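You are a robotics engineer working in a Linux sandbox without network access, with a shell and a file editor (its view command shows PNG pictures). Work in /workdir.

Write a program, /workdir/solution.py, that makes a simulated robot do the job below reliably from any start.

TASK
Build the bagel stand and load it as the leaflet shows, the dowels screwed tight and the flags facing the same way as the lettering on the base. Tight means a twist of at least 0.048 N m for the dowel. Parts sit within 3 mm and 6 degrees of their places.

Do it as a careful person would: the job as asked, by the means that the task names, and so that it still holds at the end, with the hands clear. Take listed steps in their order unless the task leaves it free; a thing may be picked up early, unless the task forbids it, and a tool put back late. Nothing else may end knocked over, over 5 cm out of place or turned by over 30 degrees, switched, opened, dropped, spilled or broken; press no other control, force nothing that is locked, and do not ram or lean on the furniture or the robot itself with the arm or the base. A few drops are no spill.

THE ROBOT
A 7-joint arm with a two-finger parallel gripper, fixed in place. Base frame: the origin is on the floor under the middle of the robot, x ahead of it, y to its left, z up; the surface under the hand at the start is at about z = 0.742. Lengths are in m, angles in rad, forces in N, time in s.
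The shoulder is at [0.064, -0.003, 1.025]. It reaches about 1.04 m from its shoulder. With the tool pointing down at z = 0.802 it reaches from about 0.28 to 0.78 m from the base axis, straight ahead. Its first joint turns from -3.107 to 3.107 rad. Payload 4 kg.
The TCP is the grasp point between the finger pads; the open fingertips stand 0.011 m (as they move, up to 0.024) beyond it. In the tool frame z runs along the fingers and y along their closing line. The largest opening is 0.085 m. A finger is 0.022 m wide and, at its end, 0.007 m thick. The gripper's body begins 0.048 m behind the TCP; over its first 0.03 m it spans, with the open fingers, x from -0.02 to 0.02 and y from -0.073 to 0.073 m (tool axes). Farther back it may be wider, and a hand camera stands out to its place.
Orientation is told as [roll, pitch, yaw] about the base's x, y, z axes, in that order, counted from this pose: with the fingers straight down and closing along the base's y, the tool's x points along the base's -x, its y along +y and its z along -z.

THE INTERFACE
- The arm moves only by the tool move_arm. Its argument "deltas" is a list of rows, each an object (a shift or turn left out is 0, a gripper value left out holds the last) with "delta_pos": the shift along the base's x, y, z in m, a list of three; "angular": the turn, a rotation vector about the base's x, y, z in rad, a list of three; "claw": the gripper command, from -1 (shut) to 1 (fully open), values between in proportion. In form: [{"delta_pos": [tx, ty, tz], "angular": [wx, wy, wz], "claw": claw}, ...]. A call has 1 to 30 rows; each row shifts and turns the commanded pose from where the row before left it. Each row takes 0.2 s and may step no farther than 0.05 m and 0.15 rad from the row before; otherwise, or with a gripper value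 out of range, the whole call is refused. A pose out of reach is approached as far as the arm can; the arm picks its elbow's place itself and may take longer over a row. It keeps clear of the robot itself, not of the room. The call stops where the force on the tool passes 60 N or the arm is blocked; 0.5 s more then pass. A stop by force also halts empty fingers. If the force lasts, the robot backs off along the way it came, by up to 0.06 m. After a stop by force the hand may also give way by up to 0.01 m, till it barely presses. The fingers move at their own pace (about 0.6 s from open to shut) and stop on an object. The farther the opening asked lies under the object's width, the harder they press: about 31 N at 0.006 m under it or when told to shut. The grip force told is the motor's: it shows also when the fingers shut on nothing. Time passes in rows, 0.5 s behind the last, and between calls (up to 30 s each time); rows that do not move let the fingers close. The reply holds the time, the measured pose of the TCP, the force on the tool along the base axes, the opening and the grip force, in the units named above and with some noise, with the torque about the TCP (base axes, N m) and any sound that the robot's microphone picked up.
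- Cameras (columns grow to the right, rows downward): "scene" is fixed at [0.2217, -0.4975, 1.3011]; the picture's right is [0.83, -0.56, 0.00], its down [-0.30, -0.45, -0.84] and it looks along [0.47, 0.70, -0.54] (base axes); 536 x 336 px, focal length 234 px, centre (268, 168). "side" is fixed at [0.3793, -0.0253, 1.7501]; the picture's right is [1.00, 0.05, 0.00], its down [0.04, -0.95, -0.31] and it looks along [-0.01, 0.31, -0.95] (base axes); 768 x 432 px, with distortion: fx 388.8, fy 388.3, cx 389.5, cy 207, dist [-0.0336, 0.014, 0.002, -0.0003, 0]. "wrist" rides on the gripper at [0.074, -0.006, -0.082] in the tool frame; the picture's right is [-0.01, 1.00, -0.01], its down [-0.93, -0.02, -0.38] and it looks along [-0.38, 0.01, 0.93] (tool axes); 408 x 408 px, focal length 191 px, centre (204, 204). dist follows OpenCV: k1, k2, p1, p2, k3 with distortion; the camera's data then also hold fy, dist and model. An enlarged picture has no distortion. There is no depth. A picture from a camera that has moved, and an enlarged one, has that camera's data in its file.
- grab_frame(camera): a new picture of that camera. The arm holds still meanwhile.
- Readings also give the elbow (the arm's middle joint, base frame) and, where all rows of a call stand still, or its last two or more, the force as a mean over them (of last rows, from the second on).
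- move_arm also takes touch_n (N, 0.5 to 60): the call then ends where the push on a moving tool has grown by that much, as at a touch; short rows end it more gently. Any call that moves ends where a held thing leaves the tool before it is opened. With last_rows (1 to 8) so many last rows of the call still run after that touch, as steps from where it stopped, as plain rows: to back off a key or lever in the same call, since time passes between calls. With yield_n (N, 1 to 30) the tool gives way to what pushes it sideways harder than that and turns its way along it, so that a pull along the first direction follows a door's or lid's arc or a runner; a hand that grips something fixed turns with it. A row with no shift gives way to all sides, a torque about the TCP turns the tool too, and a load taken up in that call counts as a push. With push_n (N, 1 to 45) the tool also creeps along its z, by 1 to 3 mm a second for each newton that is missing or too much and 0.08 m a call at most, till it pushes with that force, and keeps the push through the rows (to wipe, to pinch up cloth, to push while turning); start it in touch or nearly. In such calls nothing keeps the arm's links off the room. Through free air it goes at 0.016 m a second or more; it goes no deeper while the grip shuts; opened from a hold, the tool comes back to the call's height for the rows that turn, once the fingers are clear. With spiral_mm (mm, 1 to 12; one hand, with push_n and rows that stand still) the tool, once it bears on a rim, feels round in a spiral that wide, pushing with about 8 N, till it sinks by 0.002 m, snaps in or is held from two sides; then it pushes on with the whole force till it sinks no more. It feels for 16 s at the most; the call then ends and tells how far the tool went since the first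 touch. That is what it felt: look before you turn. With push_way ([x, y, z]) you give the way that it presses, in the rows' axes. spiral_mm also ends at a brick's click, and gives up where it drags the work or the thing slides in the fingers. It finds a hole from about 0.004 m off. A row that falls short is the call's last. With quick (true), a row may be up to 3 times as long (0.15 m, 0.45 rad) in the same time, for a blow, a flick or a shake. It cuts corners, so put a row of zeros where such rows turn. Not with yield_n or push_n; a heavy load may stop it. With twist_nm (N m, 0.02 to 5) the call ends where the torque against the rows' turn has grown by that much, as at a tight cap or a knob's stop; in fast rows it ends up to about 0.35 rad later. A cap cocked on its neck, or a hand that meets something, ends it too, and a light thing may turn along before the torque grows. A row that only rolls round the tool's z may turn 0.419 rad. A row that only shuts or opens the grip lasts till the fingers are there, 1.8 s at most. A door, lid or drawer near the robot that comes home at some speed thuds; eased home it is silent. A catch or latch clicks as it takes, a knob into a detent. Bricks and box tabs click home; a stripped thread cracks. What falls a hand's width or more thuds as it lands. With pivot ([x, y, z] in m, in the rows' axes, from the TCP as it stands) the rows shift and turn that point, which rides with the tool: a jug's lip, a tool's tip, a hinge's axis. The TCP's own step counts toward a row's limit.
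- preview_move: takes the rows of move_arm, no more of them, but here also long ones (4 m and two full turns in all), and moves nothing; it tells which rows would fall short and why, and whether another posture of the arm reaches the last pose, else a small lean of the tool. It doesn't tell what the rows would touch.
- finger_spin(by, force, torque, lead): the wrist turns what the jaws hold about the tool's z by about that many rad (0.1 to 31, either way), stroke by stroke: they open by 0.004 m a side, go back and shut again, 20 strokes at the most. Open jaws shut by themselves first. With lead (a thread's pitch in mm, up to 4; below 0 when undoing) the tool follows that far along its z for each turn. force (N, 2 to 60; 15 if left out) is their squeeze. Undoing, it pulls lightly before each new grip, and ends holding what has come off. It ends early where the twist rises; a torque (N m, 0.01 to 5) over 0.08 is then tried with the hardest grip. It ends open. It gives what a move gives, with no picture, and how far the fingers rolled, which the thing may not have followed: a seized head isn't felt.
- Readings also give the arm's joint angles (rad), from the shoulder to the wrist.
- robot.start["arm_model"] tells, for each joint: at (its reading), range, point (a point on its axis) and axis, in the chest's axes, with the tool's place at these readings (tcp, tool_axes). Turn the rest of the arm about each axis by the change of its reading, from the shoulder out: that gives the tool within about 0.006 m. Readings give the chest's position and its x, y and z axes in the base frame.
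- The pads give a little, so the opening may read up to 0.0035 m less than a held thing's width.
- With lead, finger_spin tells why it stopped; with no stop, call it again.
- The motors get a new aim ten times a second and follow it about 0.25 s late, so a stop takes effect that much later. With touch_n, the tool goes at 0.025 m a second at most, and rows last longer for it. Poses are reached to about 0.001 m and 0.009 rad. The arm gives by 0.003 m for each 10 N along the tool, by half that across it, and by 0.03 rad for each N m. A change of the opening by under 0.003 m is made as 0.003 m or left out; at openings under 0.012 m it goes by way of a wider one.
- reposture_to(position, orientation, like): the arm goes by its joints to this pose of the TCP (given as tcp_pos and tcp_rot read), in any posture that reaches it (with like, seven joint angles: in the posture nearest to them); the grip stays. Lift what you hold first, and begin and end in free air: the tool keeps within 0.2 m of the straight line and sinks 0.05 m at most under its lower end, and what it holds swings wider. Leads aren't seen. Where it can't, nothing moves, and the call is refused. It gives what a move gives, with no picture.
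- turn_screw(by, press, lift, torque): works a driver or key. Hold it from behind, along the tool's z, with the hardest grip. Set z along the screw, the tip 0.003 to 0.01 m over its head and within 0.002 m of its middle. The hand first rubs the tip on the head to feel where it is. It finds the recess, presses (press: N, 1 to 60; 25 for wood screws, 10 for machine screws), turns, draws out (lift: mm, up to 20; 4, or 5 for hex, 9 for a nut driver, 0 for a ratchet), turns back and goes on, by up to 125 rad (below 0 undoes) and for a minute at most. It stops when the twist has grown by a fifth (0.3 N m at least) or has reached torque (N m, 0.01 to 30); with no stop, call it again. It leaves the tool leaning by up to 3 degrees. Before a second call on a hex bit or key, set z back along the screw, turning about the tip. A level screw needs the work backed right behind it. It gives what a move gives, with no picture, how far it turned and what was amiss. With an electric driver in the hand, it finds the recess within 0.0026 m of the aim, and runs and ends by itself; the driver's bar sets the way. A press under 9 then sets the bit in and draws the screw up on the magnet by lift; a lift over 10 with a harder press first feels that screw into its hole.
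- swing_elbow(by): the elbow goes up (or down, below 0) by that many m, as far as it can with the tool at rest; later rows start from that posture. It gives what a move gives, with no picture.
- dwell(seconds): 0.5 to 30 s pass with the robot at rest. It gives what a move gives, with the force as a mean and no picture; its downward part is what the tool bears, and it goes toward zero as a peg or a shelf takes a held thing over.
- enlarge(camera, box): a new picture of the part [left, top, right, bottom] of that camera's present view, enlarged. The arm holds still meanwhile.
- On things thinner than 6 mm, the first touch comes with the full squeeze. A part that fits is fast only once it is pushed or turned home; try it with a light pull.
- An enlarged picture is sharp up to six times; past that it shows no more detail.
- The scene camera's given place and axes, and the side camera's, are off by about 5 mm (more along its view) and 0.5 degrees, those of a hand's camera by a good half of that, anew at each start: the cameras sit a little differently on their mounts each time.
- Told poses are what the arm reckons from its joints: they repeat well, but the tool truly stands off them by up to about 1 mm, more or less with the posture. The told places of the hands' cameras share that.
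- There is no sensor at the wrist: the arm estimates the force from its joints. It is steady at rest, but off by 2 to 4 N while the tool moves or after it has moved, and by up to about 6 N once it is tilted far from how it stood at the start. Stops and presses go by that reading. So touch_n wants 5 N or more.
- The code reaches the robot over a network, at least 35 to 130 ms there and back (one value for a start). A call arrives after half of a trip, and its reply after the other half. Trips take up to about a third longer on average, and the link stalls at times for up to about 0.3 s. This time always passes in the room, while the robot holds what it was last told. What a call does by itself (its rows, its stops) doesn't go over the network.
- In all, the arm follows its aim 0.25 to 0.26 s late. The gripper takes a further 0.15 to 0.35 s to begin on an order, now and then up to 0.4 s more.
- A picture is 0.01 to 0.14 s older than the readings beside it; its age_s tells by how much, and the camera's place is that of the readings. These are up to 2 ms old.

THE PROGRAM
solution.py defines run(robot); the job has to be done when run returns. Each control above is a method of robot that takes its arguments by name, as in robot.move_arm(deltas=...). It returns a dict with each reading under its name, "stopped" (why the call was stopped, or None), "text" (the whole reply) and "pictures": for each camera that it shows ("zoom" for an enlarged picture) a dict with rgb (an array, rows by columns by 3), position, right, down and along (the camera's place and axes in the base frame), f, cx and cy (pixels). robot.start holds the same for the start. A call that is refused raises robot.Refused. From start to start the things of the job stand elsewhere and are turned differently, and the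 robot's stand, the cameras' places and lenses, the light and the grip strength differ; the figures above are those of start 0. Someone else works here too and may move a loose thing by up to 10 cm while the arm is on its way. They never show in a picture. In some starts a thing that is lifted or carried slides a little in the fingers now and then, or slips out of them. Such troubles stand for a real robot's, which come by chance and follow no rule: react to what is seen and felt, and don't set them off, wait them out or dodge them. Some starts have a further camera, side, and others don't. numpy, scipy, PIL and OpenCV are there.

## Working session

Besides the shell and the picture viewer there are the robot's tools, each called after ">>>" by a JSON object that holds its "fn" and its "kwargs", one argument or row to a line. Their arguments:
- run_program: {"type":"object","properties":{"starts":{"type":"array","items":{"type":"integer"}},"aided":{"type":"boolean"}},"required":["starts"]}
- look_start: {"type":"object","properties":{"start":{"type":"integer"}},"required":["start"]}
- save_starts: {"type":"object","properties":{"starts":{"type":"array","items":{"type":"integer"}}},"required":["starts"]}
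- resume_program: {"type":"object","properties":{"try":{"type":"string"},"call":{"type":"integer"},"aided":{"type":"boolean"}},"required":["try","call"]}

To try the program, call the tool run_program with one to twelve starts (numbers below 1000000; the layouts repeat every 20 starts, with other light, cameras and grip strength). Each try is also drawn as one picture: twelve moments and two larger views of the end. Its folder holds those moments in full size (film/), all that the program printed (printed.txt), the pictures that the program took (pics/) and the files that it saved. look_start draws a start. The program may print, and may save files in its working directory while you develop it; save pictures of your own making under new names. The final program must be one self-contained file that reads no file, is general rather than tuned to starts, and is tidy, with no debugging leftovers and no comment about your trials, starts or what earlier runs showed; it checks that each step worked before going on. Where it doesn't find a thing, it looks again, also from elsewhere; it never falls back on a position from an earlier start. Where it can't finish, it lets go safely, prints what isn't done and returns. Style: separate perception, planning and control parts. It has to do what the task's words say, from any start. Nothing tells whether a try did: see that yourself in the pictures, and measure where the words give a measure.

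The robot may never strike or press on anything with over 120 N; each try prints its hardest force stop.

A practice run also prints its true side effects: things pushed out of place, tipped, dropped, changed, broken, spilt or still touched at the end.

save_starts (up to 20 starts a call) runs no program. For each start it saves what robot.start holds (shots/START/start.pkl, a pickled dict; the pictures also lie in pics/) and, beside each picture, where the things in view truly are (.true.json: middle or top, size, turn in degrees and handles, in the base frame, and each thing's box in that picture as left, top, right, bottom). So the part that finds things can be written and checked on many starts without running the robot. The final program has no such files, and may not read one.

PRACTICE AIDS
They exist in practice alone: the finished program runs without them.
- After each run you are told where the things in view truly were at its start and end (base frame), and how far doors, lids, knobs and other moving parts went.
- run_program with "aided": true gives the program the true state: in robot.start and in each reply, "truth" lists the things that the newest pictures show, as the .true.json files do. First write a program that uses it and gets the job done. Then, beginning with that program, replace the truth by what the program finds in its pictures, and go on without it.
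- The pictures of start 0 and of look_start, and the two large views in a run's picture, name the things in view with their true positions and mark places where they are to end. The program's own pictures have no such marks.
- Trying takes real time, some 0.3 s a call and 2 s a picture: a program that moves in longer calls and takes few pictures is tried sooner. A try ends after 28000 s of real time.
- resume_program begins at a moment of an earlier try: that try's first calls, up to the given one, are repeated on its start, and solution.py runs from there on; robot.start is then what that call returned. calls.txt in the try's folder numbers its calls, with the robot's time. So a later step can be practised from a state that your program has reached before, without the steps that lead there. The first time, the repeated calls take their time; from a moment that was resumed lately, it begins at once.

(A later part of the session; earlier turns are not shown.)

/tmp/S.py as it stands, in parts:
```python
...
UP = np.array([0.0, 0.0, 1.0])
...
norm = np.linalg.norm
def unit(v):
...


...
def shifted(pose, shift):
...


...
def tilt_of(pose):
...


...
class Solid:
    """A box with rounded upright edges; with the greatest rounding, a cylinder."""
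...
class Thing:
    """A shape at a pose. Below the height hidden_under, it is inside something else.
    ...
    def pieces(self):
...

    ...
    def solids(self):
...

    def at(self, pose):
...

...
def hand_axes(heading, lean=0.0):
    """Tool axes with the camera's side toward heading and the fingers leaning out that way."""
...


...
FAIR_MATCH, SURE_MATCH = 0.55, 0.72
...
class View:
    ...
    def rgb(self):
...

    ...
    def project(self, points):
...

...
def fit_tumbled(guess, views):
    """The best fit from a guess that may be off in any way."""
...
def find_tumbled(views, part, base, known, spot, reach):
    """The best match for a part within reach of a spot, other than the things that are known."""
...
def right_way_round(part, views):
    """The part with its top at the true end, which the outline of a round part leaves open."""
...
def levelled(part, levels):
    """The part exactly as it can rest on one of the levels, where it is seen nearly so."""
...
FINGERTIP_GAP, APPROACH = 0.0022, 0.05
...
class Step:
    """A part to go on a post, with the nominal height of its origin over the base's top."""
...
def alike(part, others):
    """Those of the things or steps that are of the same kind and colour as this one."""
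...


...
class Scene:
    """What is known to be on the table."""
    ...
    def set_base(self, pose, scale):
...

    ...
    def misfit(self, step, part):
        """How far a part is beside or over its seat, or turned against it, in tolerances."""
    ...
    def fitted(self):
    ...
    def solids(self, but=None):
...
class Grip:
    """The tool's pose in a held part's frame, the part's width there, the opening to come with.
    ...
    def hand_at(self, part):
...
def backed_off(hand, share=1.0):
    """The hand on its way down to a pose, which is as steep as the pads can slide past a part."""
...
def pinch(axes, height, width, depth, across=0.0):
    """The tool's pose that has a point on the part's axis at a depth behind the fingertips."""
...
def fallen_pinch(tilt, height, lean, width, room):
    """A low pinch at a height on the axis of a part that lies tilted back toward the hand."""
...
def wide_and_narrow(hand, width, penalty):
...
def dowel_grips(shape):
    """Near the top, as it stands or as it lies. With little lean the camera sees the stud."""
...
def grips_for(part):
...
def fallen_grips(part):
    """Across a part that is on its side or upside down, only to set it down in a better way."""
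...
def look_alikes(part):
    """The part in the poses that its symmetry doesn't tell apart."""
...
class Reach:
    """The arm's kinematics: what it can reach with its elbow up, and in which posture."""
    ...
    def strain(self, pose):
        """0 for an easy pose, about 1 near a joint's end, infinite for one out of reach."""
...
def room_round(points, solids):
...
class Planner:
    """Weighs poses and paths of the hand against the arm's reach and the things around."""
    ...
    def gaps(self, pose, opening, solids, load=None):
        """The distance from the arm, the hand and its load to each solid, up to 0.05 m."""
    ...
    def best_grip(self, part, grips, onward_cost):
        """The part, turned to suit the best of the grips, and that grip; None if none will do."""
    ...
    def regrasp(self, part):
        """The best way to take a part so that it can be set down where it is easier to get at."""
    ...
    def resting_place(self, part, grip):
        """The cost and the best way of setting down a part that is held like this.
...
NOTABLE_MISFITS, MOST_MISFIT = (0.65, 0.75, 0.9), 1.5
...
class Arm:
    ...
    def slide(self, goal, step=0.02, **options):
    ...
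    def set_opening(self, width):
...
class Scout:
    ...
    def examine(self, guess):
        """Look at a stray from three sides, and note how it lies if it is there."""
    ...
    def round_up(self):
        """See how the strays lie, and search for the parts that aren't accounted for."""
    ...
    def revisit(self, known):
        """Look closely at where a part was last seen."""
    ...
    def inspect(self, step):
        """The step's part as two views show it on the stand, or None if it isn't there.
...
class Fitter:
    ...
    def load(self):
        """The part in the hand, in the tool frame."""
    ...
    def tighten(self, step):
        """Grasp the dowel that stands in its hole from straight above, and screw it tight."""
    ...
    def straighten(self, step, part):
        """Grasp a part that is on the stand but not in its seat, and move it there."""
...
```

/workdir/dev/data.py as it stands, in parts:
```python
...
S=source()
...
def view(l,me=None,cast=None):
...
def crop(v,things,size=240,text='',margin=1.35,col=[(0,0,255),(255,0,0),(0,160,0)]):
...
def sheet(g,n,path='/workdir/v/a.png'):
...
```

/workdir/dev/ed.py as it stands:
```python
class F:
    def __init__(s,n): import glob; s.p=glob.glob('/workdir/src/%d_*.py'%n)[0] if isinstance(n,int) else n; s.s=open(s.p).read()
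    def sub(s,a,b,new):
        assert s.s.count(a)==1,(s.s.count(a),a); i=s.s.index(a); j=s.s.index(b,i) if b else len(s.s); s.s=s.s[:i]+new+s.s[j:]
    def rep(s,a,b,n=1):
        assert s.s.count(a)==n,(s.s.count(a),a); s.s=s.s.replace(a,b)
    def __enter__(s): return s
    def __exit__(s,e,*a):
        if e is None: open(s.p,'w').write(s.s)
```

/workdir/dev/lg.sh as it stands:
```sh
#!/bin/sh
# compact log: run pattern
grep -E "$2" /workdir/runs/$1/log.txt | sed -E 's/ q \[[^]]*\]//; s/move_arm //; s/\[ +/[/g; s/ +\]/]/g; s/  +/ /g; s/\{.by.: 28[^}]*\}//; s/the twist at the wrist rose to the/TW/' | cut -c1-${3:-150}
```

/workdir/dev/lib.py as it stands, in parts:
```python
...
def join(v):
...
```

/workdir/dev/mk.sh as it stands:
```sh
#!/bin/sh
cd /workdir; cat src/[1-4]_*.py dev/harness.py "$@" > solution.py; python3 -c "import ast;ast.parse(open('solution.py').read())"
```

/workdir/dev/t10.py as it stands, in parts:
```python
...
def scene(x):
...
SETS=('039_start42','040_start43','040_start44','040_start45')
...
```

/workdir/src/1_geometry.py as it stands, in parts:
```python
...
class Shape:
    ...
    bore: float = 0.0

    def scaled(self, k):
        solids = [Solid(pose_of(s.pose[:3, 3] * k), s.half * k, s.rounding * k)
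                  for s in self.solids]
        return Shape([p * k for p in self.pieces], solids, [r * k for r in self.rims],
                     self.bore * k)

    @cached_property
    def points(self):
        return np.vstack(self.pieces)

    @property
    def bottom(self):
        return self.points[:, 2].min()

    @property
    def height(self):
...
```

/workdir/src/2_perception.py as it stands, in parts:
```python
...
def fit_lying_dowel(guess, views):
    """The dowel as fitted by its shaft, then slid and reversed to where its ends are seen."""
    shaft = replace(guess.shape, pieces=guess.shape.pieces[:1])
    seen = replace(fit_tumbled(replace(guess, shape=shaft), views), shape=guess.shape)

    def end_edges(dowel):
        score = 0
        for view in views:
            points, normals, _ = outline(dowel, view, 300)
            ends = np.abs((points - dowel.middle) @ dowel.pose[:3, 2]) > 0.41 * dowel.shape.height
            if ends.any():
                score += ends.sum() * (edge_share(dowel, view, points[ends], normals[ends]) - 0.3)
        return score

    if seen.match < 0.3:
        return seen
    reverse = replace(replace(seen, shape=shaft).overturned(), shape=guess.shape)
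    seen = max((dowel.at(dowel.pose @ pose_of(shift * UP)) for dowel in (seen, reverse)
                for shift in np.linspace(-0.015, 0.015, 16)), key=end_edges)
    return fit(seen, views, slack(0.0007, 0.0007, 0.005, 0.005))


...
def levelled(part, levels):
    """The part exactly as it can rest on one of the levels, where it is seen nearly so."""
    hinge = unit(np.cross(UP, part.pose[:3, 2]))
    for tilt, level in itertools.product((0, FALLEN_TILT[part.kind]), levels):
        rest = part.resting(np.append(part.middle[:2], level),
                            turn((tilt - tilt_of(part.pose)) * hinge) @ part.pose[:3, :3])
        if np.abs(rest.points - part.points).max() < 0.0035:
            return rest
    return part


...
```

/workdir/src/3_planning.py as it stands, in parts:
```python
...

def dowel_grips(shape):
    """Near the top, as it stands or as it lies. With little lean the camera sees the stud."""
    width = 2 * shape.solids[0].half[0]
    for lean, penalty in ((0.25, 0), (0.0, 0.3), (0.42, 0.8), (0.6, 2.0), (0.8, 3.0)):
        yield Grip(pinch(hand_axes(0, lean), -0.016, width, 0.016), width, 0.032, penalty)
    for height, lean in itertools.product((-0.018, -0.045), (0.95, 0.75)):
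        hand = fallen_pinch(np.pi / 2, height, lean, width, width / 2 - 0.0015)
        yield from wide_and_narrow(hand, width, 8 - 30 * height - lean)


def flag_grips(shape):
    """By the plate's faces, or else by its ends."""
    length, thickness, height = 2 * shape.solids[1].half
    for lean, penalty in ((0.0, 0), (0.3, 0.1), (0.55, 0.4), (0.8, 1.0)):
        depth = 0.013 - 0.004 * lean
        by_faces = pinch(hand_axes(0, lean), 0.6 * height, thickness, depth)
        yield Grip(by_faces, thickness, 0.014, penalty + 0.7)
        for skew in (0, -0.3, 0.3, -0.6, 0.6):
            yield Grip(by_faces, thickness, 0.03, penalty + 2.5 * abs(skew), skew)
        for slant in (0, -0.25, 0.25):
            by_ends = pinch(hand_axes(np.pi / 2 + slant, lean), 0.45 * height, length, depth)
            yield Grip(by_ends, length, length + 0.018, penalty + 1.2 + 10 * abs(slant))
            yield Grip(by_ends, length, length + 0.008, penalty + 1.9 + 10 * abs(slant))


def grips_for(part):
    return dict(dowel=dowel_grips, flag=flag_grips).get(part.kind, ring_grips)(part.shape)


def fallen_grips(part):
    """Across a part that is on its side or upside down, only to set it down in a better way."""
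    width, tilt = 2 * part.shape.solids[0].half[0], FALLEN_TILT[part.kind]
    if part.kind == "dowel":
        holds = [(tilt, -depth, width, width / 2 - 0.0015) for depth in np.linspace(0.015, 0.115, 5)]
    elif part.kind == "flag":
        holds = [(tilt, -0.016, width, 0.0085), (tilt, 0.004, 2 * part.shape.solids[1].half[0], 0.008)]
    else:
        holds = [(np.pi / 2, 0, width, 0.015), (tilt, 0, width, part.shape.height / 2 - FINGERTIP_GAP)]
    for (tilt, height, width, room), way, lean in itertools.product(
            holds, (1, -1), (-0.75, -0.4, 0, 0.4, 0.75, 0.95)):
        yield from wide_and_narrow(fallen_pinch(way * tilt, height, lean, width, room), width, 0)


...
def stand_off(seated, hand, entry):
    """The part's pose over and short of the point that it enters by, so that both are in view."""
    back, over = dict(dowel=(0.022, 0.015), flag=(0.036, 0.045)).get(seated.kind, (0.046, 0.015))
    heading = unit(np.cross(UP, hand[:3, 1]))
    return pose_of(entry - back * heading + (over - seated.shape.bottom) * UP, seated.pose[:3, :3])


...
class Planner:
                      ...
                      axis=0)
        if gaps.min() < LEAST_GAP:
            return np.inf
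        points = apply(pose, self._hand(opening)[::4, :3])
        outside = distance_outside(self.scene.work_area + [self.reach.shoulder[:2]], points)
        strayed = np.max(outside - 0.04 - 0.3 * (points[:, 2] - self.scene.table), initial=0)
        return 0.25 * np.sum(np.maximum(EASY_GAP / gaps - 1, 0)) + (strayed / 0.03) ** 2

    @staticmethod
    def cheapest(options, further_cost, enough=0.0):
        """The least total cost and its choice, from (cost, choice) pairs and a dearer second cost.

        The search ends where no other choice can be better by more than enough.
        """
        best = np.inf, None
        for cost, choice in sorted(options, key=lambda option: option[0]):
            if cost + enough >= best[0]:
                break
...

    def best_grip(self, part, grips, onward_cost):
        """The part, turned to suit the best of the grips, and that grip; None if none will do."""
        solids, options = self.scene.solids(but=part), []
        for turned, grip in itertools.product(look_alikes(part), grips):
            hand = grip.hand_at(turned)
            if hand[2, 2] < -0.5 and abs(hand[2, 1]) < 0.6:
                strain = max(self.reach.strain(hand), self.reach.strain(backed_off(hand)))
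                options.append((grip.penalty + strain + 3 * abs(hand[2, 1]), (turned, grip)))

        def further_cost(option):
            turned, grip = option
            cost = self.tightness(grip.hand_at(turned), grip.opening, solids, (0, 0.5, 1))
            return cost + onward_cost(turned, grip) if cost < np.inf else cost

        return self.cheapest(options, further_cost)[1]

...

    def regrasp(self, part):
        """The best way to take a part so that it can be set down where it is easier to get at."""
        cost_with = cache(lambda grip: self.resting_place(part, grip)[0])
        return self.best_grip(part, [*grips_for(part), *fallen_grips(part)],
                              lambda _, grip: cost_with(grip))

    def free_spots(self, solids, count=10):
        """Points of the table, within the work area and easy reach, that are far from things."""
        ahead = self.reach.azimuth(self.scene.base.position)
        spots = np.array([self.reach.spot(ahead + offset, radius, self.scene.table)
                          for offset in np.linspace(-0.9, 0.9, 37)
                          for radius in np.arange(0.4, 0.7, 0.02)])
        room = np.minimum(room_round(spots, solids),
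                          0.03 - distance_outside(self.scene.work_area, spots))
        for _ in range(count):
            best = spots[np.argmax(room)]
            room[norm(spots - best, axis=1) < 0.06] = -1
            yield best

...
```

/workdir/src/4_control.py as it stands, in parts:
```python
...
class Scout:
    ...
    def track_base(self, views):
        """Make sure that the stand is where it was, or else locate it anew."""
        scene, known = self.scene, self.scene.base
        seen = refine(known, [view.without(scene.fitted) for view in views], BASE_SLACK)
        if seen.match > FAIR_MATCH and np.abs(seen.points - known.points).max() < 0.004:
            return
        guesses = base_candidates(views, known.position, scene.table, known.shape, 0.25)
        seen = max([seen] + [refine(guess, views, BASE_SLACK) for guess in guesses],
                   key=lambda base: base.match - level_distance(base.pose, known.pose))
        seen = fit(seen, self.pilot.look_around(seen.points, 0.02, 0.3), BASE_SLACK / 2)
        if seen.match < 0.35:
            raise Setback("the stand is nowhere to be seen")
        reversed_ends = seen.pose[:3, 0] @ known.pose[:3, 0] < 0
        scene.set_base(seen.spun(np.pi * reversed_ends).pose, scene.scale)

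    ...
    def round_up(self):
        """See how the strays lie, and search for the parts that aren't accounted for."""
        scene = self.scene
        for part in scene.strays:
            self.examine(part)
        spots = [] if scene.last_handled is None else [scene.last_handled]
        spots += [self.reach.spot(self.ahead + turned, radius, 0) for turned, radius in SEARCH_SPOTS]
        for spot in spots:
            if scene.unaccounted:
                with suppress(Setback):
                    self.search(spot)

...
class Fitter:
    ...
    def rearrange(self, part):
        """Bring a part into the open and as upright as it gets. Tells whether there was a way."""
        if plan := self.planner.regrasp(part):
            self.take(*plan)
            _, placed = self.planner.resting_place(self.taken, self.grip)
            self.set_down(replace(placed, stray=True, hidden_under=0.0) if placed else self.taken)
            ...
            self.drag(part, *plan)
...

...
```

View /workdir/v/a.png

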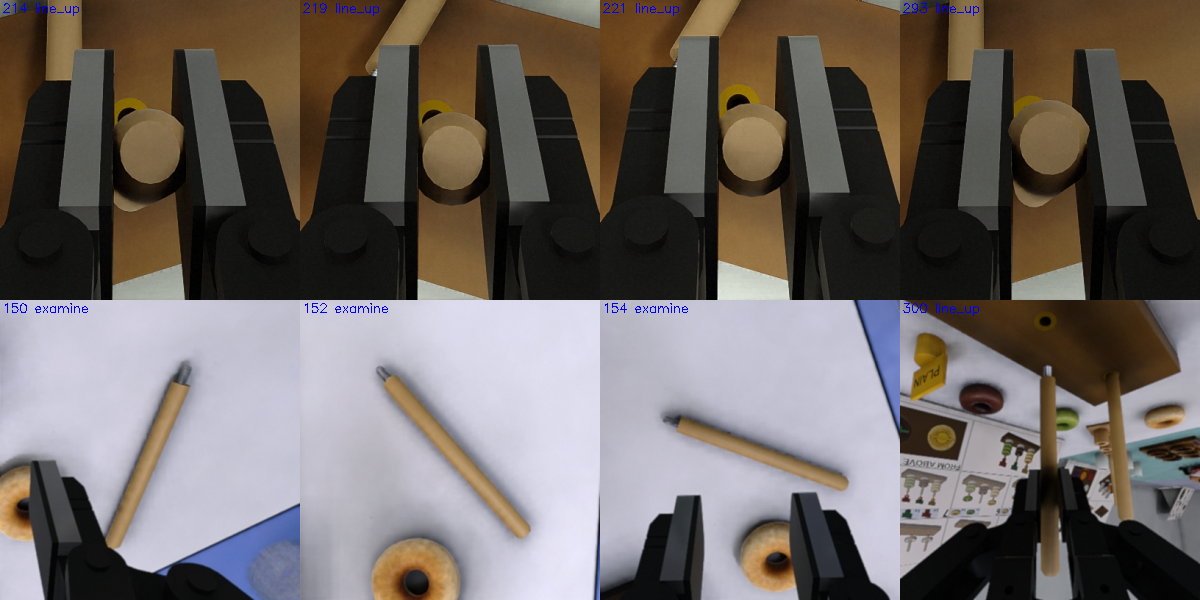

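```bash
cd /workdir/dev && cat > t19.py <<'EOF'
from t10 import *
import copy
def chroma(v,mode):
    w=copy.copy(v); v.hsv; w.hsv=v.hsv; w._masks={}
    if mode==1: w.rgb=v.rgb/(v.rgb.mean(2,keepdims=True)+0.1)
    if mode==2: w.rgb=cv2.GaussianBlur(v.rgb/(v.rgb.mean(2,keepdims=True)+0.03),(0,0),0.7)
    return w
sets=[]
for r in ('042_start50','042_start51'):
    L,x,s=load(r); sc=scene(x); E=[l for l in L if l['tag']=='examine']
    for i in range(0,min(len(E),18 if s==50 else 999),3):
        vs=[view(l) for l in E[i:i+3]]; ts=[t for l in E[i:i+3] for t in l['truth']]
        t=min(ts,key=lambda t:sum(np.linalg.norm(v.project(np.array(t['centre']))-204) for v in vs))
        if t['name']=='dowel': sets.append((s,sc,vs,t))
for r in SETS[1:3]:
    L,x,s=load(r); sc=scene(x)
    sets+=[(s,sc,[view(L[i]) for i in idx[:3]],t) for t,idx in x['sets'] if t['name']=='dowel']
for s,sc,vs,t in sets:
    m=np.array(t['centre']); b=S.find_tumbled(vs,S.Thing('dowel','beech',sc.shapes['dowel'],np.eye(4)),sc.base,[],m,0.09); o=[]
    for mode in (0,1,2):
        ws=[chroma(v,mode) for v in vs]; c=S.fit_tumbled(S.replace(b,shape=S.replace(b.shape,pieces=b.shape.pieces[:1])),ws); c=S.replace(c,shape=b.shape) if mode else b
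        o.append('%s %4.1f %.2f'%(np.array2string(((c.middle-m)*1e3).round(1),formatter=dict(float=lambda x:'%4.1f'%x)),np.degrees(S.tilt_of(c.pose))-t['tilt'],c.match))
    print(s,t['tilt'],' | '.join(o))
EOF
python3 t19.py
```

```text
50 0 [106.5 -20.0 -63.1] 110.5 1.00 | [106.5 -20.0 -63.1] 110.5 0.00 | [106.5 -20.0 -63.1] 110.5 0.00
50 110 [ 0.7  0.1 -0.2]  0.5 1.00 | [ 0.3 -0.1 -0.0]  0.5 1.00 | [ 0.2 -0.1  0.0]  0.4 1.00
50 0 [-0.3 -47.5 -56.6] 90.3 1.00 | [-0.2 -47.1 -56.6] 90.1 1.00 | [-0.1 -46.9 -56.6] 90.1 1.00
50 0 [-0.6 -47.4 -56.9] 90.4 0.99 | [-0.4 -47.0 -56.9] 90.3 1.00 | [-0.4 -47.0 -56.8] 90.3 0.99
50 110 [ 0.6  0.0  0.3]  0.3 1.00 | [ 0.4 -0.2  0.4]  0.5 1.00 | [ 0.4 -0.2  0.4]  0.4 1.00
50 0 [-1.2 -46.1 -56.6] 90.1 1.00 | [-1.1 -45.8 -56.6] 90.1 1.00 | [-1.0 -45.7 -56.6] 90.1 1.00
51 108 [ 0.5 -0.8 -0.4]  0.3 0.84 | [-0.7 -1.2 -1.2]  1.0 0.85 | [-0.8 -1.3 -1.0]  0.9 0.83
51 108 [ 0.2 -1.3 -0.6]  0.3 0.85 | [-0.7 -1.2 -1.5]  1.1 0.86 | [-0.4 -1.5 -0.6]  0.0 0.94
51 90 [ 0.4  0.1 -2.2] -0.2 0.66 | [-0.6  0.4 -1.0] -0.3 0.90 | [-0.6  0.4 -1.0] -0.3 0.91
43 90 [ 0.5 -0.5 -0.1]  0.1 0.77 | [ 0.5 -0.4 -0.3]  0.4 1.00 | [ 0.6 -0.3 -0.3]  0.4 1.00
43 90 [-47.5 27.6 -0.2]  0.1 0.73 | [-47.6 27.6 -0.2]  0.3 1.00 | [-47.7 27.6 -0.3]  0.4 1.00
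44 90 [-25.5 80.5  6.2]  4.8 0.97 | [-25.7 80.6  6.2]  4.8 1.00 | [-25.7 80.6  6.2]  4.8 1.00
44 90 [ 0.1 -1.2  1.1]  0.0 0.84 | [-0.1 -1.0  1.1]  0.0 1.00 | [-0.1 -0.8  1.1]  0.0 1.00
```

```bash
cd /workdir && cat > /tmp/e7.py <<'EOF'
import sys; sys.path.insert(0,'/workdir/dev')
from ed import F
with F(2) as f:
    f.rep('''    @cached_property
    def rgb(self):''','''    def unshaded(self):
        """The same view, with edges only where the colour changes and not where the light does."""
        view = copy.copy(self)
        view.hsv, view.rgb = self.hsv, self.rgb / (self.rgb.mean(axis=2, keepdims=True) + 0.1)
        return view

    @cached_property
    def rgb(self):''')
    f.rep('''    shaft = replace(guess.shape, pieces=guess.shape.pieces[:1])
''','''    views = [view.unshaded() for view in views]
    shaft = replace(guess.shape, pieces=guess.shape.pieces[:1])
''')
    f.rep('.max() < 0.0035:','.max() < 0.004:')
with F(3) as f:
    f.sub('def dowel_grips(','def flag_grips','''def dowel_grips(shape):
    """Near the top. With little lean the camera sees the foot."""
    width = 2 * shape.solids[0].half[0]
    for lean, penalty in ((0.25, 0), (0.0, 0.3), (0.42, 0.8), (0.6, 2.0), (0.8, 5.0)):
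        yield Grip(pinch(hand_axes(0, lean), -0.016, width, 0.016), width, 0.032, penalty)


def lying_dowel_grips(shape):
    """Near the top, with so much lean that the hand can stand it up."""
    width = 2 * shape.solids[0].half[0]
    for depth, lean in itertools.product((0.018, 0.045), (0.95, 0.75)):
        hand = fallen_pinch(np.pi / 2, -depth, lean, width, width / 2 - 0.0015)
        yield from wide_and_narrow(hand, width, 30 * depth - lean)


''')
    f.rep('''def grips_for(part):
''','''def grips_for(part):
    """The grips with which a part can be fitted."""
    if part.kind == "dowel" and tilt_of(part.pose) > 0.8:
        return lying_dowel_grips(part.shape)
''')
    f.rep('''    heading = unit(np.cross(UP, hand[:3, 1]))
''','''    if seated.kind == "dowel" and hand[2, 0] > 0.5:  # the camera looks down past its top
        back += 0.014
    heading = unit(np.cross(UP, hand[:3, 1]))
''')
with F(4) as f:
    f.rep('''        """See how the strays lie, and search for the parts that aren't accounted for."""
        scene = self.scene
        for part in scene.strays:
            self.examine(part)
''','''        """Look closely at strays and doubtful parts, and search for those not accounted for."""
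        scene = self.scene
        for part in [part for part in scene.loose if part.stray or part.match < SURE_MATCH]:
            with suppress(Setback):
                self.revisit(part)
''')
EOF
python3 /tmp/e7.py; cat > dev/only_flags.py <<'EOF'
DROP=dict(flag=3)
EOF
python3 dev/res.py 041_start47 14 dev/drop2.py dev/only_flags.py
```

```text
resume at call 620
```

>>> {"fn": "resume_program", "kwargs": {
  "try": "041_start47",
  "call": 620,
  "aided": true
}}

```text
start 47: the program ran to its end; ended at 1922 s after 288 calls; force stops 0; side effects: none; picture: runs/043_start47/film.png
truly, at the start (base frame, m): collar middle [0.131, 0.455, 0.744], turned -138.0 degrees; plain mini bagel middle [0.222, 0.58, 0.748], turned 123.0 degrees; plain mini bagel middle [0.082, 0.598, 0.748], turned -172.0 degrees; plain mini bagel middle [0.035, 0.533, 0.748], turned -16.0 degrees; plain flag middle [0.497, 0.496, 0.761], turned 129.0 degrees; collar middle [0.648, 0.227, 0.744], turned 121.0 degrees; cocoa mini bagel middle [0.443, 0.214, 0.748], turned 130.0 degrees; cocoa mini bagel middle [0.739, 0.333, 0.748], turned -174.0 degrees; cocoa flag middle [0.568, 0.404, 0.761], turned 71.0 degrees; collar middle [0.433, 0.483, 0.744], turned -69.0 degrees; green tea mini bagel middle [0.553, 0.135, 0.748], turned 3.0 degrees; green tea mini bagel middle [0.503, 0.072, 0.748], turned 38.0 degrees; green tea mini bagel middle [0.256, 0.4, 0.748], turned -162.0 degrees; green tea flag middle [0.342, 0.188, 0.761], turned -87.0 degrees; dowel middle [0.23, 0.697, 0.811], turned -144.0 degrees; dowel middle [0.257, 0.663, 0.811], turned -144.0 degrees
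truly, at the end (base frame, m): collar middle [0.313, 0.472, 0.772], turned 151.0 degrees; plain mini bagel middle [0.312, 0.47, 0.834], turned 139.0 degrees; plain mini bagel middle [0.313, 0.471, 0.812], turned 157.0 degrees; plain mini bagel middle [0.313, 0.471, 0.791], turned -74.0 degrees; plain flag middle [0.313, 0.471, 0.9], turned 136.0 degrees; collar middle [0.434, 0.353, 0.772], turned 152.0 degrees; cocoa mini bagel middle [0.374, 0.414, 0.791], turned 100.0 degrees; cocoa mini bagel middle [0.371, 0.413, 0.812], turned -159.0 degrees; cocoa flag middle [0.374, 0.413, 0.9], turned 137.0 degrees; collar middle [0.373, 0.412, 0.772], turned -30.0 degrees; green tea mini bagel middle [0.435, 0.351, 0.834], turned 47.0 degrees; green tea mini bagel middle [0.436, 0.354, 0.812], turned 89.0 degrees; green tea mini bagel middle [0.434, 0.354, 0.791], turned -101.0 degrees; green tea flag middle [0.435, 0.353, 0.9], turned -42.0 degrees; dowel middle [0.435, 0.354, 0.823], turned 152.0 degrees; dowel middle [0.374, 0.412, 0.823], turned -177.0 degrees
The stand is built and loaded.
done 17 cpu 42 [14] DROPPED flag [0.34 0.19 0.85]; [14] SETBACK put x; [83] line_up   [('heard', 'thud')]; [84] DROPPED flag [0.42 0.4  0.96]; [84] SETBACK put x; [133] REARRANGE flag True; [159] REARRANGE flag True; [183] REARRANGE flag True; [226] line_up   [('heard', 'thud')]; [227] DROPPED flag [0.41 0.48 0.95]; [227] SETBACK put x
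```

```bash
cd /workdir && dev/lg.sh 043_start47 'NOTE|CHOSE|STRAYS|MISFIT|set_down [0-9]+ .*touch' 150
```

```text
[10] CHOSE flag green [0.3432 0.1875 0.7588] m 0.92 tilt 0.00 lean 0.00 w 0.004 op 0.030 skew 0.0
[14] NOTE DROPPED flag [0.34 0.19 0.85]
[14] NOTE SETBACK put x
[42] STRAYS [('green', '0.98', [0.347, 0.188, 0.763], 0)]
[48] STRAYS [('green', '0.98', [0.347, 0.188, 0.763], 0)]
[55] CHOSE flag green [0.3472 0.1877 0.7591] m 0.98 tilt 0.00 lean 0.00 w 0.004 op 0.030 skew 0.0
[70] MISFIT green flag on the right 0.52
[79] CHOSE flag red [0.5675 0.4045 0.7586] m 0.95 tilt 0.00 lean 0.00 w 0.004 op 0.030 skew 0.0
[83] NOTE line_up [('heard', 'thud')]
[84] NOTE DROPPED flag [0.42 0.4 0.96]
[84] NOTE SETBACK put x
[119] STRAYS [('red', '0.96', [0.448, 0.516, 0.749], 110)]
[128] STRAYS [('red', '0.90', [0.447, 0.516, 0.749], 110)]
[133] NOTE REARRANGE flag True
[144] STRAYS [('red', '0.98', [0.446, 0.519, 0.749], 110)]
[151] CHOSE flag red [0.447 0.5158 0.7499] m 0.98 tilt 1.92 lean -1.52 w 0.047 op 0.061 skew 0.0
[157] set_down 14 {'touch_n': 7} t1679 [0.6124 0.3162 0.7645] F [3.6 0.3 3.9] op 0.0468 57.6N 
[159] NOTE REARRANGE flag True
[166] STRAYS [('red', '0.95', [0.614, 0.317, 0.749], 110)]
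[175] CHOSE flag red [0.6169 0.3186 0.75] m 0.95 tilt 1.92 lean -0.97 w 0.047 op 0.061 skew 0.0
[181] set_down 14 {'touch_n': 7} t1733 [0.4353 0.1747 0.772] F [4.9 -1.7 2.5] op 0.0468 59.0N 
[183] NOTE REARRANGE flag True
[191] STRAYS [('red', '0.94', [0.435, 0.185, 0.763], 0)]
[198] CHOSE flag red [0.4349 0.1851 0.7591] m 0.94 tilt 0.00 lean 0.00 w 0.004 op 0.030 skew 0.0
[213] MISFIT red flag on the middle 0.16
[222] CHOSE flag yellow [0.4976 0.4954 0.7585] m 0.90 tilt 0.00 lean 0.00 w 0.004 op 0.030 skew 0.0
[226] NOTE line_up [('heard', 'thud')]
[227] NOTE DROPPED flag [0.41 0.48 0.95]
[227] NOTE SETBACK put x
[254] STRAYS [('yellow', '0.96', [0.411, 0.482, 0.763], 0)]
[263] STRAYS [('yellow', '0.95', [0.412, 0.481, 0.763], 0)]
[270] CHOSE flag yellow [0.4116 0.4814 0.7591] m 0.95 tilt 0.00 lean 0.00 w 0.047 op 0.065 skew 0.0
[286] MISFIT yellow flag on the left 0.26
```

```bash
cd /workdir && dev/lg.sh 043_start47 '^\[(129|13[0-4])\]' 260; grep -n -A3 -E '^ *(75[1-3])\b' runs/043_start47/calls.txt | cut -c1-200 | head
```

```text
[129] drag 2 t1614 [0.4123 0.5129 0.953] F [4.3 1.6 1.3] op 0.0000 73.6N 
[130] reposture_to drag 0 {'position': [0.45298066957791927, 0.4989106839791267, 0.8784188280878548], 'orientation': [6.264995802629514e-05, -0.00022129559506756102, 2.842647580164876], 'like': [0.9010707112664805, 0.9193988769837254, 0.0, 0.948162167728333, -
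[131] drag 3 t1621 [0.454 0.498 0.8416] F [4.1 1. 2.9] op 0.0000 73.5N 
[132] drag 29 {'touch_n': 6} t1627 [0.4557 0.4976 0.7891] F [4.6 0.1 5.3] op 0.0000 73.5N 
[133] drag 4 t1629 [0.4544 0.4984 0.8363] F [2.4 1.1 -0.1] op 0.0000 74.1N 
[133] NOTE REARRANGE flag True
[134] examine 5 t1631 [0.454 0.4979 0.9378] F [2.2 2.1 1.9] op 0.0000 73.7N 
751:751 1621.1 s move_arm
752:752 1627.4 s move_arm
753:753 1628.8 s move_arm
754-754 1630.6 s move_arm
755-755 1634.0 s reposture_to
756-756 1635.1 s move_arm
```

```bash
cd /workdir && cat > /tmp/e8.py <<'EOF'
import sys; sys.path.insert(0,'/workdir/dev')
from ed import F
with F(4) as f:
    f.rep('arm.set_opening(0)','arm.set_opening(0.001)')
    f.rep('''        if not arm.slide(shifted(hand, -0.006 * UP), 0.002, touch_n=6):
''','''        arm.slide(backed_off(hand, 0.3), 0.005, touch_n=6)
        if not arm.slide(shifted(hand, -0.018 * UP), 0.0015, touch_n=6):
''')
    f.sub('    def finish(self, step):','        if part is None or','''    def adjust(self, step):
        """Look at a step's part on the stand, and set it right where it is off. Gives the part."""
        part = self.scout.inspect(step)
        for notable in NOTABLE_MISFITS:
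            if part and step.kind != "dowel" and self.scene.misfit(step, part) > notable:
                self.fitter.straighten(step, part)
                part = self.scout.inspect(step)
        return part

    def readjust(self):
        """Set right those parts on the stand that a falling part may have struck."""
        for step in self.scene.exposed_steps:
            self.scene.done.remove(step)
            try:
                self.adjust(step)
            finally:
                self.scene.done.append(step)

    def finish(self, step):
        """Tighten the step's part if it is a dowel, and see that it is in its place."""
        if step.kind == "dowel":
            self.fitter.tighten(step)
        part = self.adjust(step)
''')
    f.rep('''                self.under_way = None
                self.scout.round_up()
''','''                self.under_way = None
                self.scout.round_up()
                if self.scene.strays:
                    self.readjust()
''')
with F(3) as f:
    f.rep('''    @property
    def open_stages(self):''','''    @property
    def exposed_steps(self):
        """The steps done whose parts can shift and lie open from above: flags and top bagels."""
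        return [step for step in self.done if step.kind in ("bagel", "flag")
                and all(other.height <= step.height for other in alike(step, self.done))]

    @property
    def open_stages(self):''')
EOF
python3 /tmp/e8.py; cat > /tmp/o.py <<'EOF'
DROP=dict(bagel=6,flag=3)
EOF
python3 dev/res.py 041_start48 8 dev/drop2.py /tmp/o.py
```

```text
resume at call 378
```

>>> {"fn": "resume_program", "kwargs": {
  "try": "041_start48",
  "call": 378,
  "aided": true
}}

```text
start 48: the program ran to its end; ended at 2538 s after 763 calls; force stops 0; side effects: bs bagel11 was dropped, not set down; picture: runs/044_start48/film.png
truly, at the start (base frame, m): collar middle [0.118, 0.583, 0.752], turned 2.0 degrees; plain mini bagel middle [0.643, 0.195, 0.756], turned 48.0 degrees; plain mini bagel middle [0.226, 0.39, 0.756], turned -39.0 degrees; plain mini bagel middle [0.556, 0.061, 0.756], turned 134.0 degrees; plain flag middle [0.697, 0.336, 0.77], turned -165.0 degrees; collar middle [0.366, 0.238, 0.752], turned -146.0 degrees; cocoa mini bagel middle [0.305, 0.344, 0.756], turned -146.0 degrees; cocoa mini bagel middle [0.479, 0.72, 0.756], turned -147.0 degrees; green tea flag middle [0.524, 0.488, 0.77], turned 27.0 degrees; collar middle [0.21, 0.523, 0.752], turned -112.0 degrees; green tea mini bagel middle [0.654, 0.398, 0.756], turned 158.0 degrees; green tea mini bagel middle [0.493, 0.193, 0.756], turned 173.0 degrees; green tea mini bagel middle [0.465, 0.574, 0.756], turned 130.0 degrees; cocoa flag middle [0.534, 0.251, 0.77], turned 111.0 degrees; dowel middle [0.291, 0.675, 0.822], turned -132.0 degrees; dowel middle [0.328, 0.638, 0.822], turned -132.0 degrees
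truly, at the end (base frame, m): collar middle [0.449, 0.325, 0.782], turned -41.0 degrees; plain mini bagel middle [0.357, 0.476, 0.823], turned 81.0 degrees; plain mini bagel middle [0.357, 0.475, 0.801], turned -23.0 degrees; plain mini bagel middle [0.502, 0.257, 0.756], turned -148.0 degrees; plain flag middle [0.697, 0.336, 0.77], turned -165.0 degrees; collar middle [0.357, 0.475, 0.782], turned 137.0 degrees; cocoa mini bagel middle [0.403, 0.4, 0.801], turned -112.0 degrees; cocoa mini bagel middle [0.374, 0.63, 0.771], turned -92.0 degrees; green tea flag middle [0.524, 0.488, 0.77], turned 27.0 degrees; collar middle [0.402, 0.399, 0.782], turned -138.0 degrees; green tea mini bagel middle [0.654, 0.398, 0.756], turned 158.0 degrees; green tea mini bagel middle [0.45, 0.326, 0.801], turned 167.0 degrees; green tea mini bagel middle [0.449, 0.327, 0.823], turned -66.0 degrees; cocoa flag middle [0.544, 0.26, 0.77], turned 114.0 degrees; dowel middle [0.449, 0.325, 0.834], turned -101.0 degrees; dowel middle [0.402, 0.4, 0.834], turned -82.0 degrees
Stopped because no part for the next step is found within the hand's reach. Not done: brown bagel on the middle, golden bagel on the left, lime bagel on the right, yellow flag on the left, green flag on the middle, red flag on the right.
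done 11 cpu 201 bagel False; [579] SETBACK fetch no part for the next step is found within the hand's reach; [638] REARRANGE bagel False; [638] SETBACK fetch no part for the next step is found within the hand's reach; [697] REARRANGE bagel False; [697] SETBACK fetch no part for the next step is found within the hand's reach; [756] REARRANGE bagel False; [756] SETBACK fetch no part for the next step is found within the hand's reach; [756] SETBACK persist no part for the next step is found within the hand's reach
```

```bash
cd /workdir && dev/lg.sh 044_start48 'NOTE|STRAYS|MISFIT|set_down [0-9]+ .*touch' 130 | grep -v 'put x'; python3 - <<'EOF'
import pickle
L=pickle.load(open('/workdir/runs/044_start48/d.pkl','rb')); print([(t['name'][:9],t['tilt']) for t in L[-1]['truth']])
EOF
```

```text
[28] NOTE line_up [('heard', 'thud')]
[29] NOTE DROPPED bagel [0.49 0.2 0.88]
[58] STRAYS [('lime', '1.00', [0.486, 0.203, 0.755], 0)]
[62] MISFIT golden bagel on the left 0.49
[66] MISFIT brown bagel on the middle 0.23
[72] STRAYS [('lime', '1.00', [0.487, 0.203, 0.755], 0)]
[112] MISFIT lime bagel on the right 0.38
[131] NOTE line_up [('heard', 'thud')]
[132] NOTE DROPPED bagel [0.54 0.16 0.96]
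[160] STRAYS [('red', '0.88', [0.544, 0.26, 0.77], 0), ('golden', '0.73', [0.503, 0.256, 0.755], 0)]
[166] STRAYS [('golden', '0.88', [0.502, 0.256, 0.755], 180), ('red', '0.88', [0.544, 0.26, 0.77], 0)]
[170] MISFIT golden bagel on the left 0.50
[174] MISFIT brown bagel on the middle 0.25
[178] MISFIT lime bagel on the right 0.34
[186] STRAYS [('red', '0.88', [0.544, 0.26, 0.77], 0), ('golden', '0.88', [0.502, 0.256, 0.755], 180)]
[186] NOTE REARRANGE bagel False
[228] MISFIT golden bagel on the left 0.30
[260] NOTE DROPPED bagel [0.43 0.29 0.93]
[288] STRAYS [('lime', '1.00', [0.37, 0.217, 0.755], 180), ('red', '0.88', [0.544, 0.26, 0.77], 0), ('golden', '0.88', [0.502, 0.2
[297] STRAYS [('lime', '1.00', [0.37, 0.217, 0.755], 180), ('red', '0.93', [0.545, 0.26, 0.77], 0), ('golden', '0.88', [0.502, 0.2
[303] STRAYS [('lime', '1.00', [0.37, 0.217, 0.755], 180), ('red', '0.93', [0.545, 0.26, 0.77], 0), ('golden', '0.84', [0.502, 0.2
[309] MISFIT brown bagel on the middle 0.26
[313] MISFIT lime bagel on the right 0.42
[317] MISFIT golden bagel on the left 0.38
[323] STRAYS [('lime', '1.00', [0.37, 0.217, 0.755], 180), ('red', '0.93', [0.545, 0.26, 0.77], 0), ('golden', '0.84', [0.502, 0.2
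[346] set_down 14 {'touch_n': 7} t1752 [0.1998 0.5508 0.7777] F [0.4 -0.5 0.] op 0.0560 0.6N 
[348] NOTE REARRANGE bagel True
[356] STRAYS [('lime', '1.00', [0.207, 0.565, 0.771], 90), ('red', '0.93', [0.545, 0.26, 0.77], 0), ('golden', '0.84', [0.502, 0.2
[376] set_down 14 {'touch_n': 7} t1814 [0.2056 0.5566 0.7663] F [-0.9 0.2 2.] op 0.0573 1.1N 
[378] NOTE REARRANGE bagel True
[385] STRAYS [('lime', '1.00', [0.207, 0.559, 0.755], 0), ('red', '0.93', [0.545, 0.26, 0.77], 0), ('golden', '0.84', [0.502, 0.25
[414] MISFIT lime bagel on the right 0.55
[449] NOTE DROPPED bagel [0.36 0.61 0.98]
[476] STRAYS [('red', '0.92', [0.544, 0.26, 0.77], 0), ('golden', '0.84', [0.502, 0.257, 0.755], 180)]
[482] STRAYS [('red', '0.92', [0.544, 0.26, 0.77], 0), ('golden', '0.83', [0.502, 0.256, 0.755], 180)]
[497] STRAYS [('brown', '0.99', [0.375, 0.63, 0.771], 64), ('red', '0.92', [0.544, 0.26, 0.77], 0), ('golden', '0.83', [0.502, 0.2
[501] MISFIT brown bagel on the middle 0.28
[506] MISFIT golden bagel on the left 0.29
[511] MISFIT lime bagel on the right 0.49
[520] STRAYS [('brown', '1.00', [0.375, 0.63, 0.771], 64), ('red', '0.92', [0.544, 0.26, 0.77], 0), ('golden', '0.83', [0.502, 0.2
[520] NOTE REARRANGE bagel False
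[520] NOTE SETBACK fetch no part for the next step is found within the hand's reach
[544] STRAYS [('brown', '1.00', [0.375, 0.63, 0.771], 64), ('red', '0.92', [0.544, 0.26, 0.77], 0), ('golden', '0.83', [0.502, 0.2
[550] STRAYS [('brown', '1.00', [0.375, 0.63, 0.771], 64), ('red', '0.94', [0.545, 0.26, 0.77], 0), ('golden', '0.83', [0.502, 0.2
[556] STRAYS [('brown', '1.00', [0.375, 0.63, 0.771], 64), ('red', '0.94', [0.545, 0.26, 0.77], 0), ('golden', '0.84', [0.502, 0.2
[560] MISFIT brown bagel on the middle 0.26
[565] MISFIT golden bagel on the left 0.31
[570] MISFIT lime bagel on the right 0.48
[579] STRAYS [('brown', '1.00', [0.375, 0.63, 0.771], 64), ('red', '0.94', [0.545, 0.26, 0.77], 0), ('golden', '0.84', [0.502, 0.2
[579] NOTE REARRANGE bagel False
[579] NOTE SETBACK fetch no part for the next step is found within the hand's reach
[603] STRAYS [('brown', '1.00', [0.375, 0.63, 0.771], 64), ('red', '0.94', [0.545, 0.26, 0.77], 0), ('golden', '0.84', [0.502, 0.2
[609] STRAYS [('brown', '1.00', [0.375, 0.63, 0.771], 64), ('red', '0.92', [0.545, 0.26, 0.77], 0), ('golden', '0.84', [0.502, 0.2
[615] STRAYS [('brown', '1.00', [0.375, 0.63, 0.771], 64), ('red', '0.92', [0.545, 0.26, 0.77], 0), ('golden', '0.84', [0.502, 0.2
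[619] MISFIT brown bagel on the middle 0.18
[624] MISFIT golden bagel on the left 0.30
[629] MISFIT lime bagel on the right 0.53
[638] STRAYS [('brown', '1.00', [0.375, 0.63, 0.771], 64), ('red', '0.92', [0.545, 0.26, 0.77], 0), ('golden', '0.84', [0.502, 0.2
[638] NOTE REARRANGE bagel False
[638] NOTE SETBACK fetch no part for the next step is found within the hand's reach
[662] STRAYS [('brown', '1.00', [0.375, 0.63, 0.77], 64), ('red', '0.92', [0.545, 0.26, 0.77], 0), ('golden', '0.84', [0.502, 0.25
[668] STRAYS [('brown', '1.00', [0.375, 0.63, 0.77], 64), ('red', '0.93', [0.544, 0.26, 0.77], 0), ('golden', '0.84', [0.502, 0.25
[674] STRAYS [('brown', '1.00', [0.375, 0.63, 0.77], 64), ('red', '0.93', [0.544, 0.26, 0.77], 0), ('golden', '0.83', [0.503, 0.25
[678] MISFIT brown bagel on the middle 0.32
[683] MISFIT golden bagel on the left 0.30
[688] MISFIT lime bagel on the right 0.48
[697] STRAYS [('brown', '1.00', [0.375, 0.63, 0.771], 64), ('red', '0.93', [0.544, 0.26, 0.77], 0), ('golden', '0.83', [0.503, 0.2
[697] NOTE REARRANGE bagel False
[697] NOTE SETBACK fetch no part for the next step is found within the hand's reach
[721] STRAYS [('brown', '1.00', [0.375, 0.631, 0.77], 64), ('red', '0.93', [0.544, 0.26, 0.77], 0), ('golden', '0.83', [0.503, 0.2
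[727] STRAYS [('brown', '1.00', [0.375, 0.631, 0.77], 64), ('red', '0.92', [0.545, 0.26, 0.77], 0), ('golden', '0.83', [0.503, 0.2
[733] STRAYS [('brown', '1.00', [0.375, 0.631, 0.77], 64), ('red', '0.92', [0.545, 0.26, 0.77], 0), ('golden', '0.83', [0.503, 0.2
[737] MISFIT brown bagel on the middle 0.24
[742] MISFIT golden bagel on the left 0.33
[747] MISFIT lime bagel on the right 0.49
[756] STRAYS [('brown', '1.00', [0.374, 0.63, 0.771], 64), ('red', '0.92', [0.545, 0.26, 0.77], 0), ('golden', '0.83', [0.503, 0.2
[756] NOTE REARRANGE bagel False
[756] NOTE SETBACK fetch no part for the next step is found within the hand's reach
[756] NOTE SETBACK persist no part for the next step is found within the hand's reach
[('collar', 0), ('plain min', 0), ('plain min', 0), ('plain min', 180), ('plain fla', 0), ('collar', 0), ('cocoa min', 0), ('cocoa min', 63), ('green tea', 0), ('collar', 0), ('green tea', 0), ('green tea', 0), ('green tea', 0), ('cocoa fla', 0), ('dowel', 0), ('dowel', 0)]
```

```bash
cd /workdir/dev && cat > t20.py <<'EOF'
from t10 import *
from collections import Counter
def restore(x,n):
    d=[v for v in x['states'].values() if len(v['done'])==n][0]
    sc=S.Scene(); sc.set_base(d['pose'],d['scale']); sc.stages=[[S.Step(*q) for q in a] for a in d['stages']]; sc.done=[S.Step(*q) for q in d['done']]
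    sc.loose=[S.Thing(k,c,sc.shapes[k],p,m,h) for k,c,p,m,h in d['loose']]; sc.board=[S.Solid(*q) for q in d['fix']]; sc.cups=[S.Solid(*q) for q in d['cups']]; sc.work_area=d['area']
    return sc,S.Planner(sc,S.Reach(x['start']),x['mount'])
def two():
  L,x,s=load('044_start48')
  for col,m,c0,c1 in (('golden',[0.502,0.256,0.755],179,186),('brown',[0.375,0.63,0.771],512,520)):
    sc,pl=restore(x,11); m=np.array(m); sc.loose=[t for t in sc.loose if np.linalg.norm(t.middle-m)>0.02 and t.colour!='brown']
    vs=[view(l) for l in L if c0<=l['call']<=c1]
    b=S.find_tumbled(vs,S.Thing('bagel',col,sc.shapes['bagel'],np.eye(4),stray=True),sc.base,sc.loose,m,0.05); b=S.levelled(S.right_way_round(b,vs),[sc.table]); sc.loose.append(b)
    yield sc,pl,b,vs
if __name__=='__main__':
  G=[]
  for sc,pl,b,vs in two():
    G+=[crop(v,[b],300,'',9) for v in vs]; sol=sc.solids(but=b); R=[]
    for t in S.look_alikes(b):
        for g in [*S.grips_for(b),*S.fallen_grips(b)]:
            h=g.hand_at(t)
            if h[2,2]<-0.5 and abs(h[2,1])<0.6 and pl.reach.strain(h)<9:
                gp=np.min([pl.gaps(S.backed_off(h,k),g.opening,sol) for k in(0,.5,1)],0); R.append((round(gp.min()*1e3,1),int(gp.argmin()),round(g.lean,2),round(np.arcsin(h[2,0]),2),round(h[2,1],2),sol[gp.argmin()].half))
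    for q in sorted(R,key=lambda q:-q[0])[:10]: print(b.colour,*q)
  sheet(G,3)
EOF
python3 t20.py
```

```text
golden -0.6 24 -3.14 0.0 -0.0 [0.025 0.002 0.015]
golden -0.6 24 3.14 0.0 -0.0 [0.025 0.002 0.015]
golden -0.9 9 -3.14 0.0 -0.0 [0.132 0.047 0.015]
golden -0.9 9 3.14 0.0 -0.0 [0.132 0.047 0.015]
golden -2.1 9 2.74 -0.4 -0.0 [0.132 0.047 0.015]
golden -2.1 9 2.74 -0.4 -0.0 [0.132 0.047 0.015]
golden -2.2 24 -3.14 0.0 -0.0 [0.025 0.002 0.015]
golden -2.2 24 3.14 0.0 -0.0 [0.025 0.002 0.015]
golden -2.8 9 -2.19 0.95 0.0 [0.132 0.047 0.015]
golden -2.8 9 -2.19 0.95 0.0 [0.132 0.047 0.015]
brown 0.2 6 1.17 0.07 0.23 [0.03  0.03  0.004]
brown -0.7 6 1.17 0.07 0.23 [0.03  0.03  0.004]
brown -0.8 0 1.17 0.1 -0.45 [2.    2.    0.372]
brown -1.0 5 1.17 0.1 -0.45 [0.016 0.016 0.017]
brown -1.7 5 1.17 0.06 0.0 [0.016 0.016 0.017]
brown -2.1 5 1.17 0.06 0.0 [0.016 0.016 0.017]
brown -3.7 5 1.57 0.46 0.0 [0.016 0.016 0.017]
brown -3.7 5 1.57 0.46 -0.23 [0.016 0.016 0.017]
brown -4.0 5 1.57 0.46 0.0 [0.016 0.016 0.017]
brown -4.3 5 1.57 0.46 -0.23 [0.016 0.016 0.017]
```

View /workdir/v/a.png

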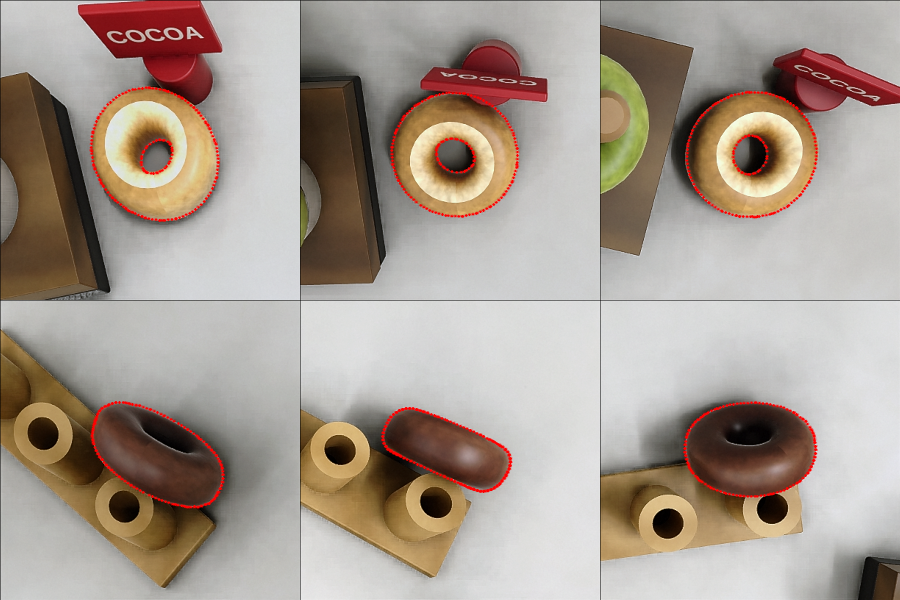

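```bash
cd /workdir && cat > /tmp/e9.py <<'EOF'
import sys; sys.path.insert(0,'/workdir/dev')
from ed import F
with F(1) as f:
    f.rep('''    @staticmethod
    def _corner(a, b):''','''    def shrunk(self, by):
        return Solid(self.pose, np.maximum(self.half - by, 0), max(self.rounding - by, 0))

    @staticmethod
    def _corner(a, b):''')
with F(3) as f:
    f.rep('''        holds = [(np.pi / 2, 0, width, 0.015), (tilt, 0, width, part.shape.height / 2 - FINGERTIP_GAP)]
''','''        holds = [(np.pi / 2, 0, width, 0.015), (np.pi / 2, 0, width, 0.006),
                 (tilt, 0, width, part.shape.height / 2 - FINGERTIP_GAP)]
''')
    f.rep('''        yield from wide_and_narrow(fallen_pinch(way * tilt, height, lean, width, room), width, 0)
''','''        hand = fallen_pinch(way * tilt, height, lean, width, room)
        yield from wide_and_narrow(hand, width, 0.01 / room)
''')
    f.rep('''    def best_grip(self, part, grips, onward_cost):
        """The part, turned to suit the best of the grips, and that grip; None if none will do."""
        solids, options = self.scene.solids(but=part), []
''','''    def best_grip(self, part, grips, onward_cost, leeway=0.0):
        """The part, turned to suit the best of the grips, and that grip; None if none will do."""
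        table, *others = self.scene.solids(but=part)
        solids, options = [table] + [solid.shrunk(leeway) for solid in others], []
''')
    f.sub('    def regrasp(self','    def free_spots','''    def regrasp(self, part, leeway=0.0):
        """The best way to take a part so that it can be set down where it is easier to get at."""
        cost_with = cache(lambda grip: self.resting_place(part, grip)[0])
        grips = [*grips_for(part), *(fallen_grips(part) if tilt_of(part.pose) > 0.3 else ())]
        return self.best_grip(part, grips, lambda _, grip: cost_with(grip), leeway)

    def clearing(self, part):
        """A regrasp of the part, or of a neighbour that hems it in, or one with no room to spare."""
        neighbours = [other for other in self.scene.loose if other is not part
                      and not other.hidden_under
                      and room_round(np.vstack([part.points, part.spine]), other.solids).min() < 0.02]
        plans = (self.regrasp(thing) for thing in [part, *neighbours])
        return next(filter(None, plans), None) or self.regrasp(part, leeway=0.003)

''')
with F(4) as f:
    f.rep('if plan := self.planner.regrasp(part):','if plan := self.planner.clearing(part):')
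EOF
python3 /tmp/e9.py; cd dev; cat > t21.py <<'EOF'
from t20 import *
for sc,pl,b,vs in two():
    t0=time.time(); g=pl.clearing(b); print(b.colour,g and (g[0].colour,g[1].lean),time.time()-t0)
EOF
timeout 400 python3 t21.py; cd ..; python3 dev/res.py 041_start48 8 dev/drop2.py /tmp/o.py
```

```text
golden ('red', np.float64(0.0)) 5.679125547409058
brown ('brown', np.float64(1.1707963267948966)) 0.9826259613037109
resume at call 378
```

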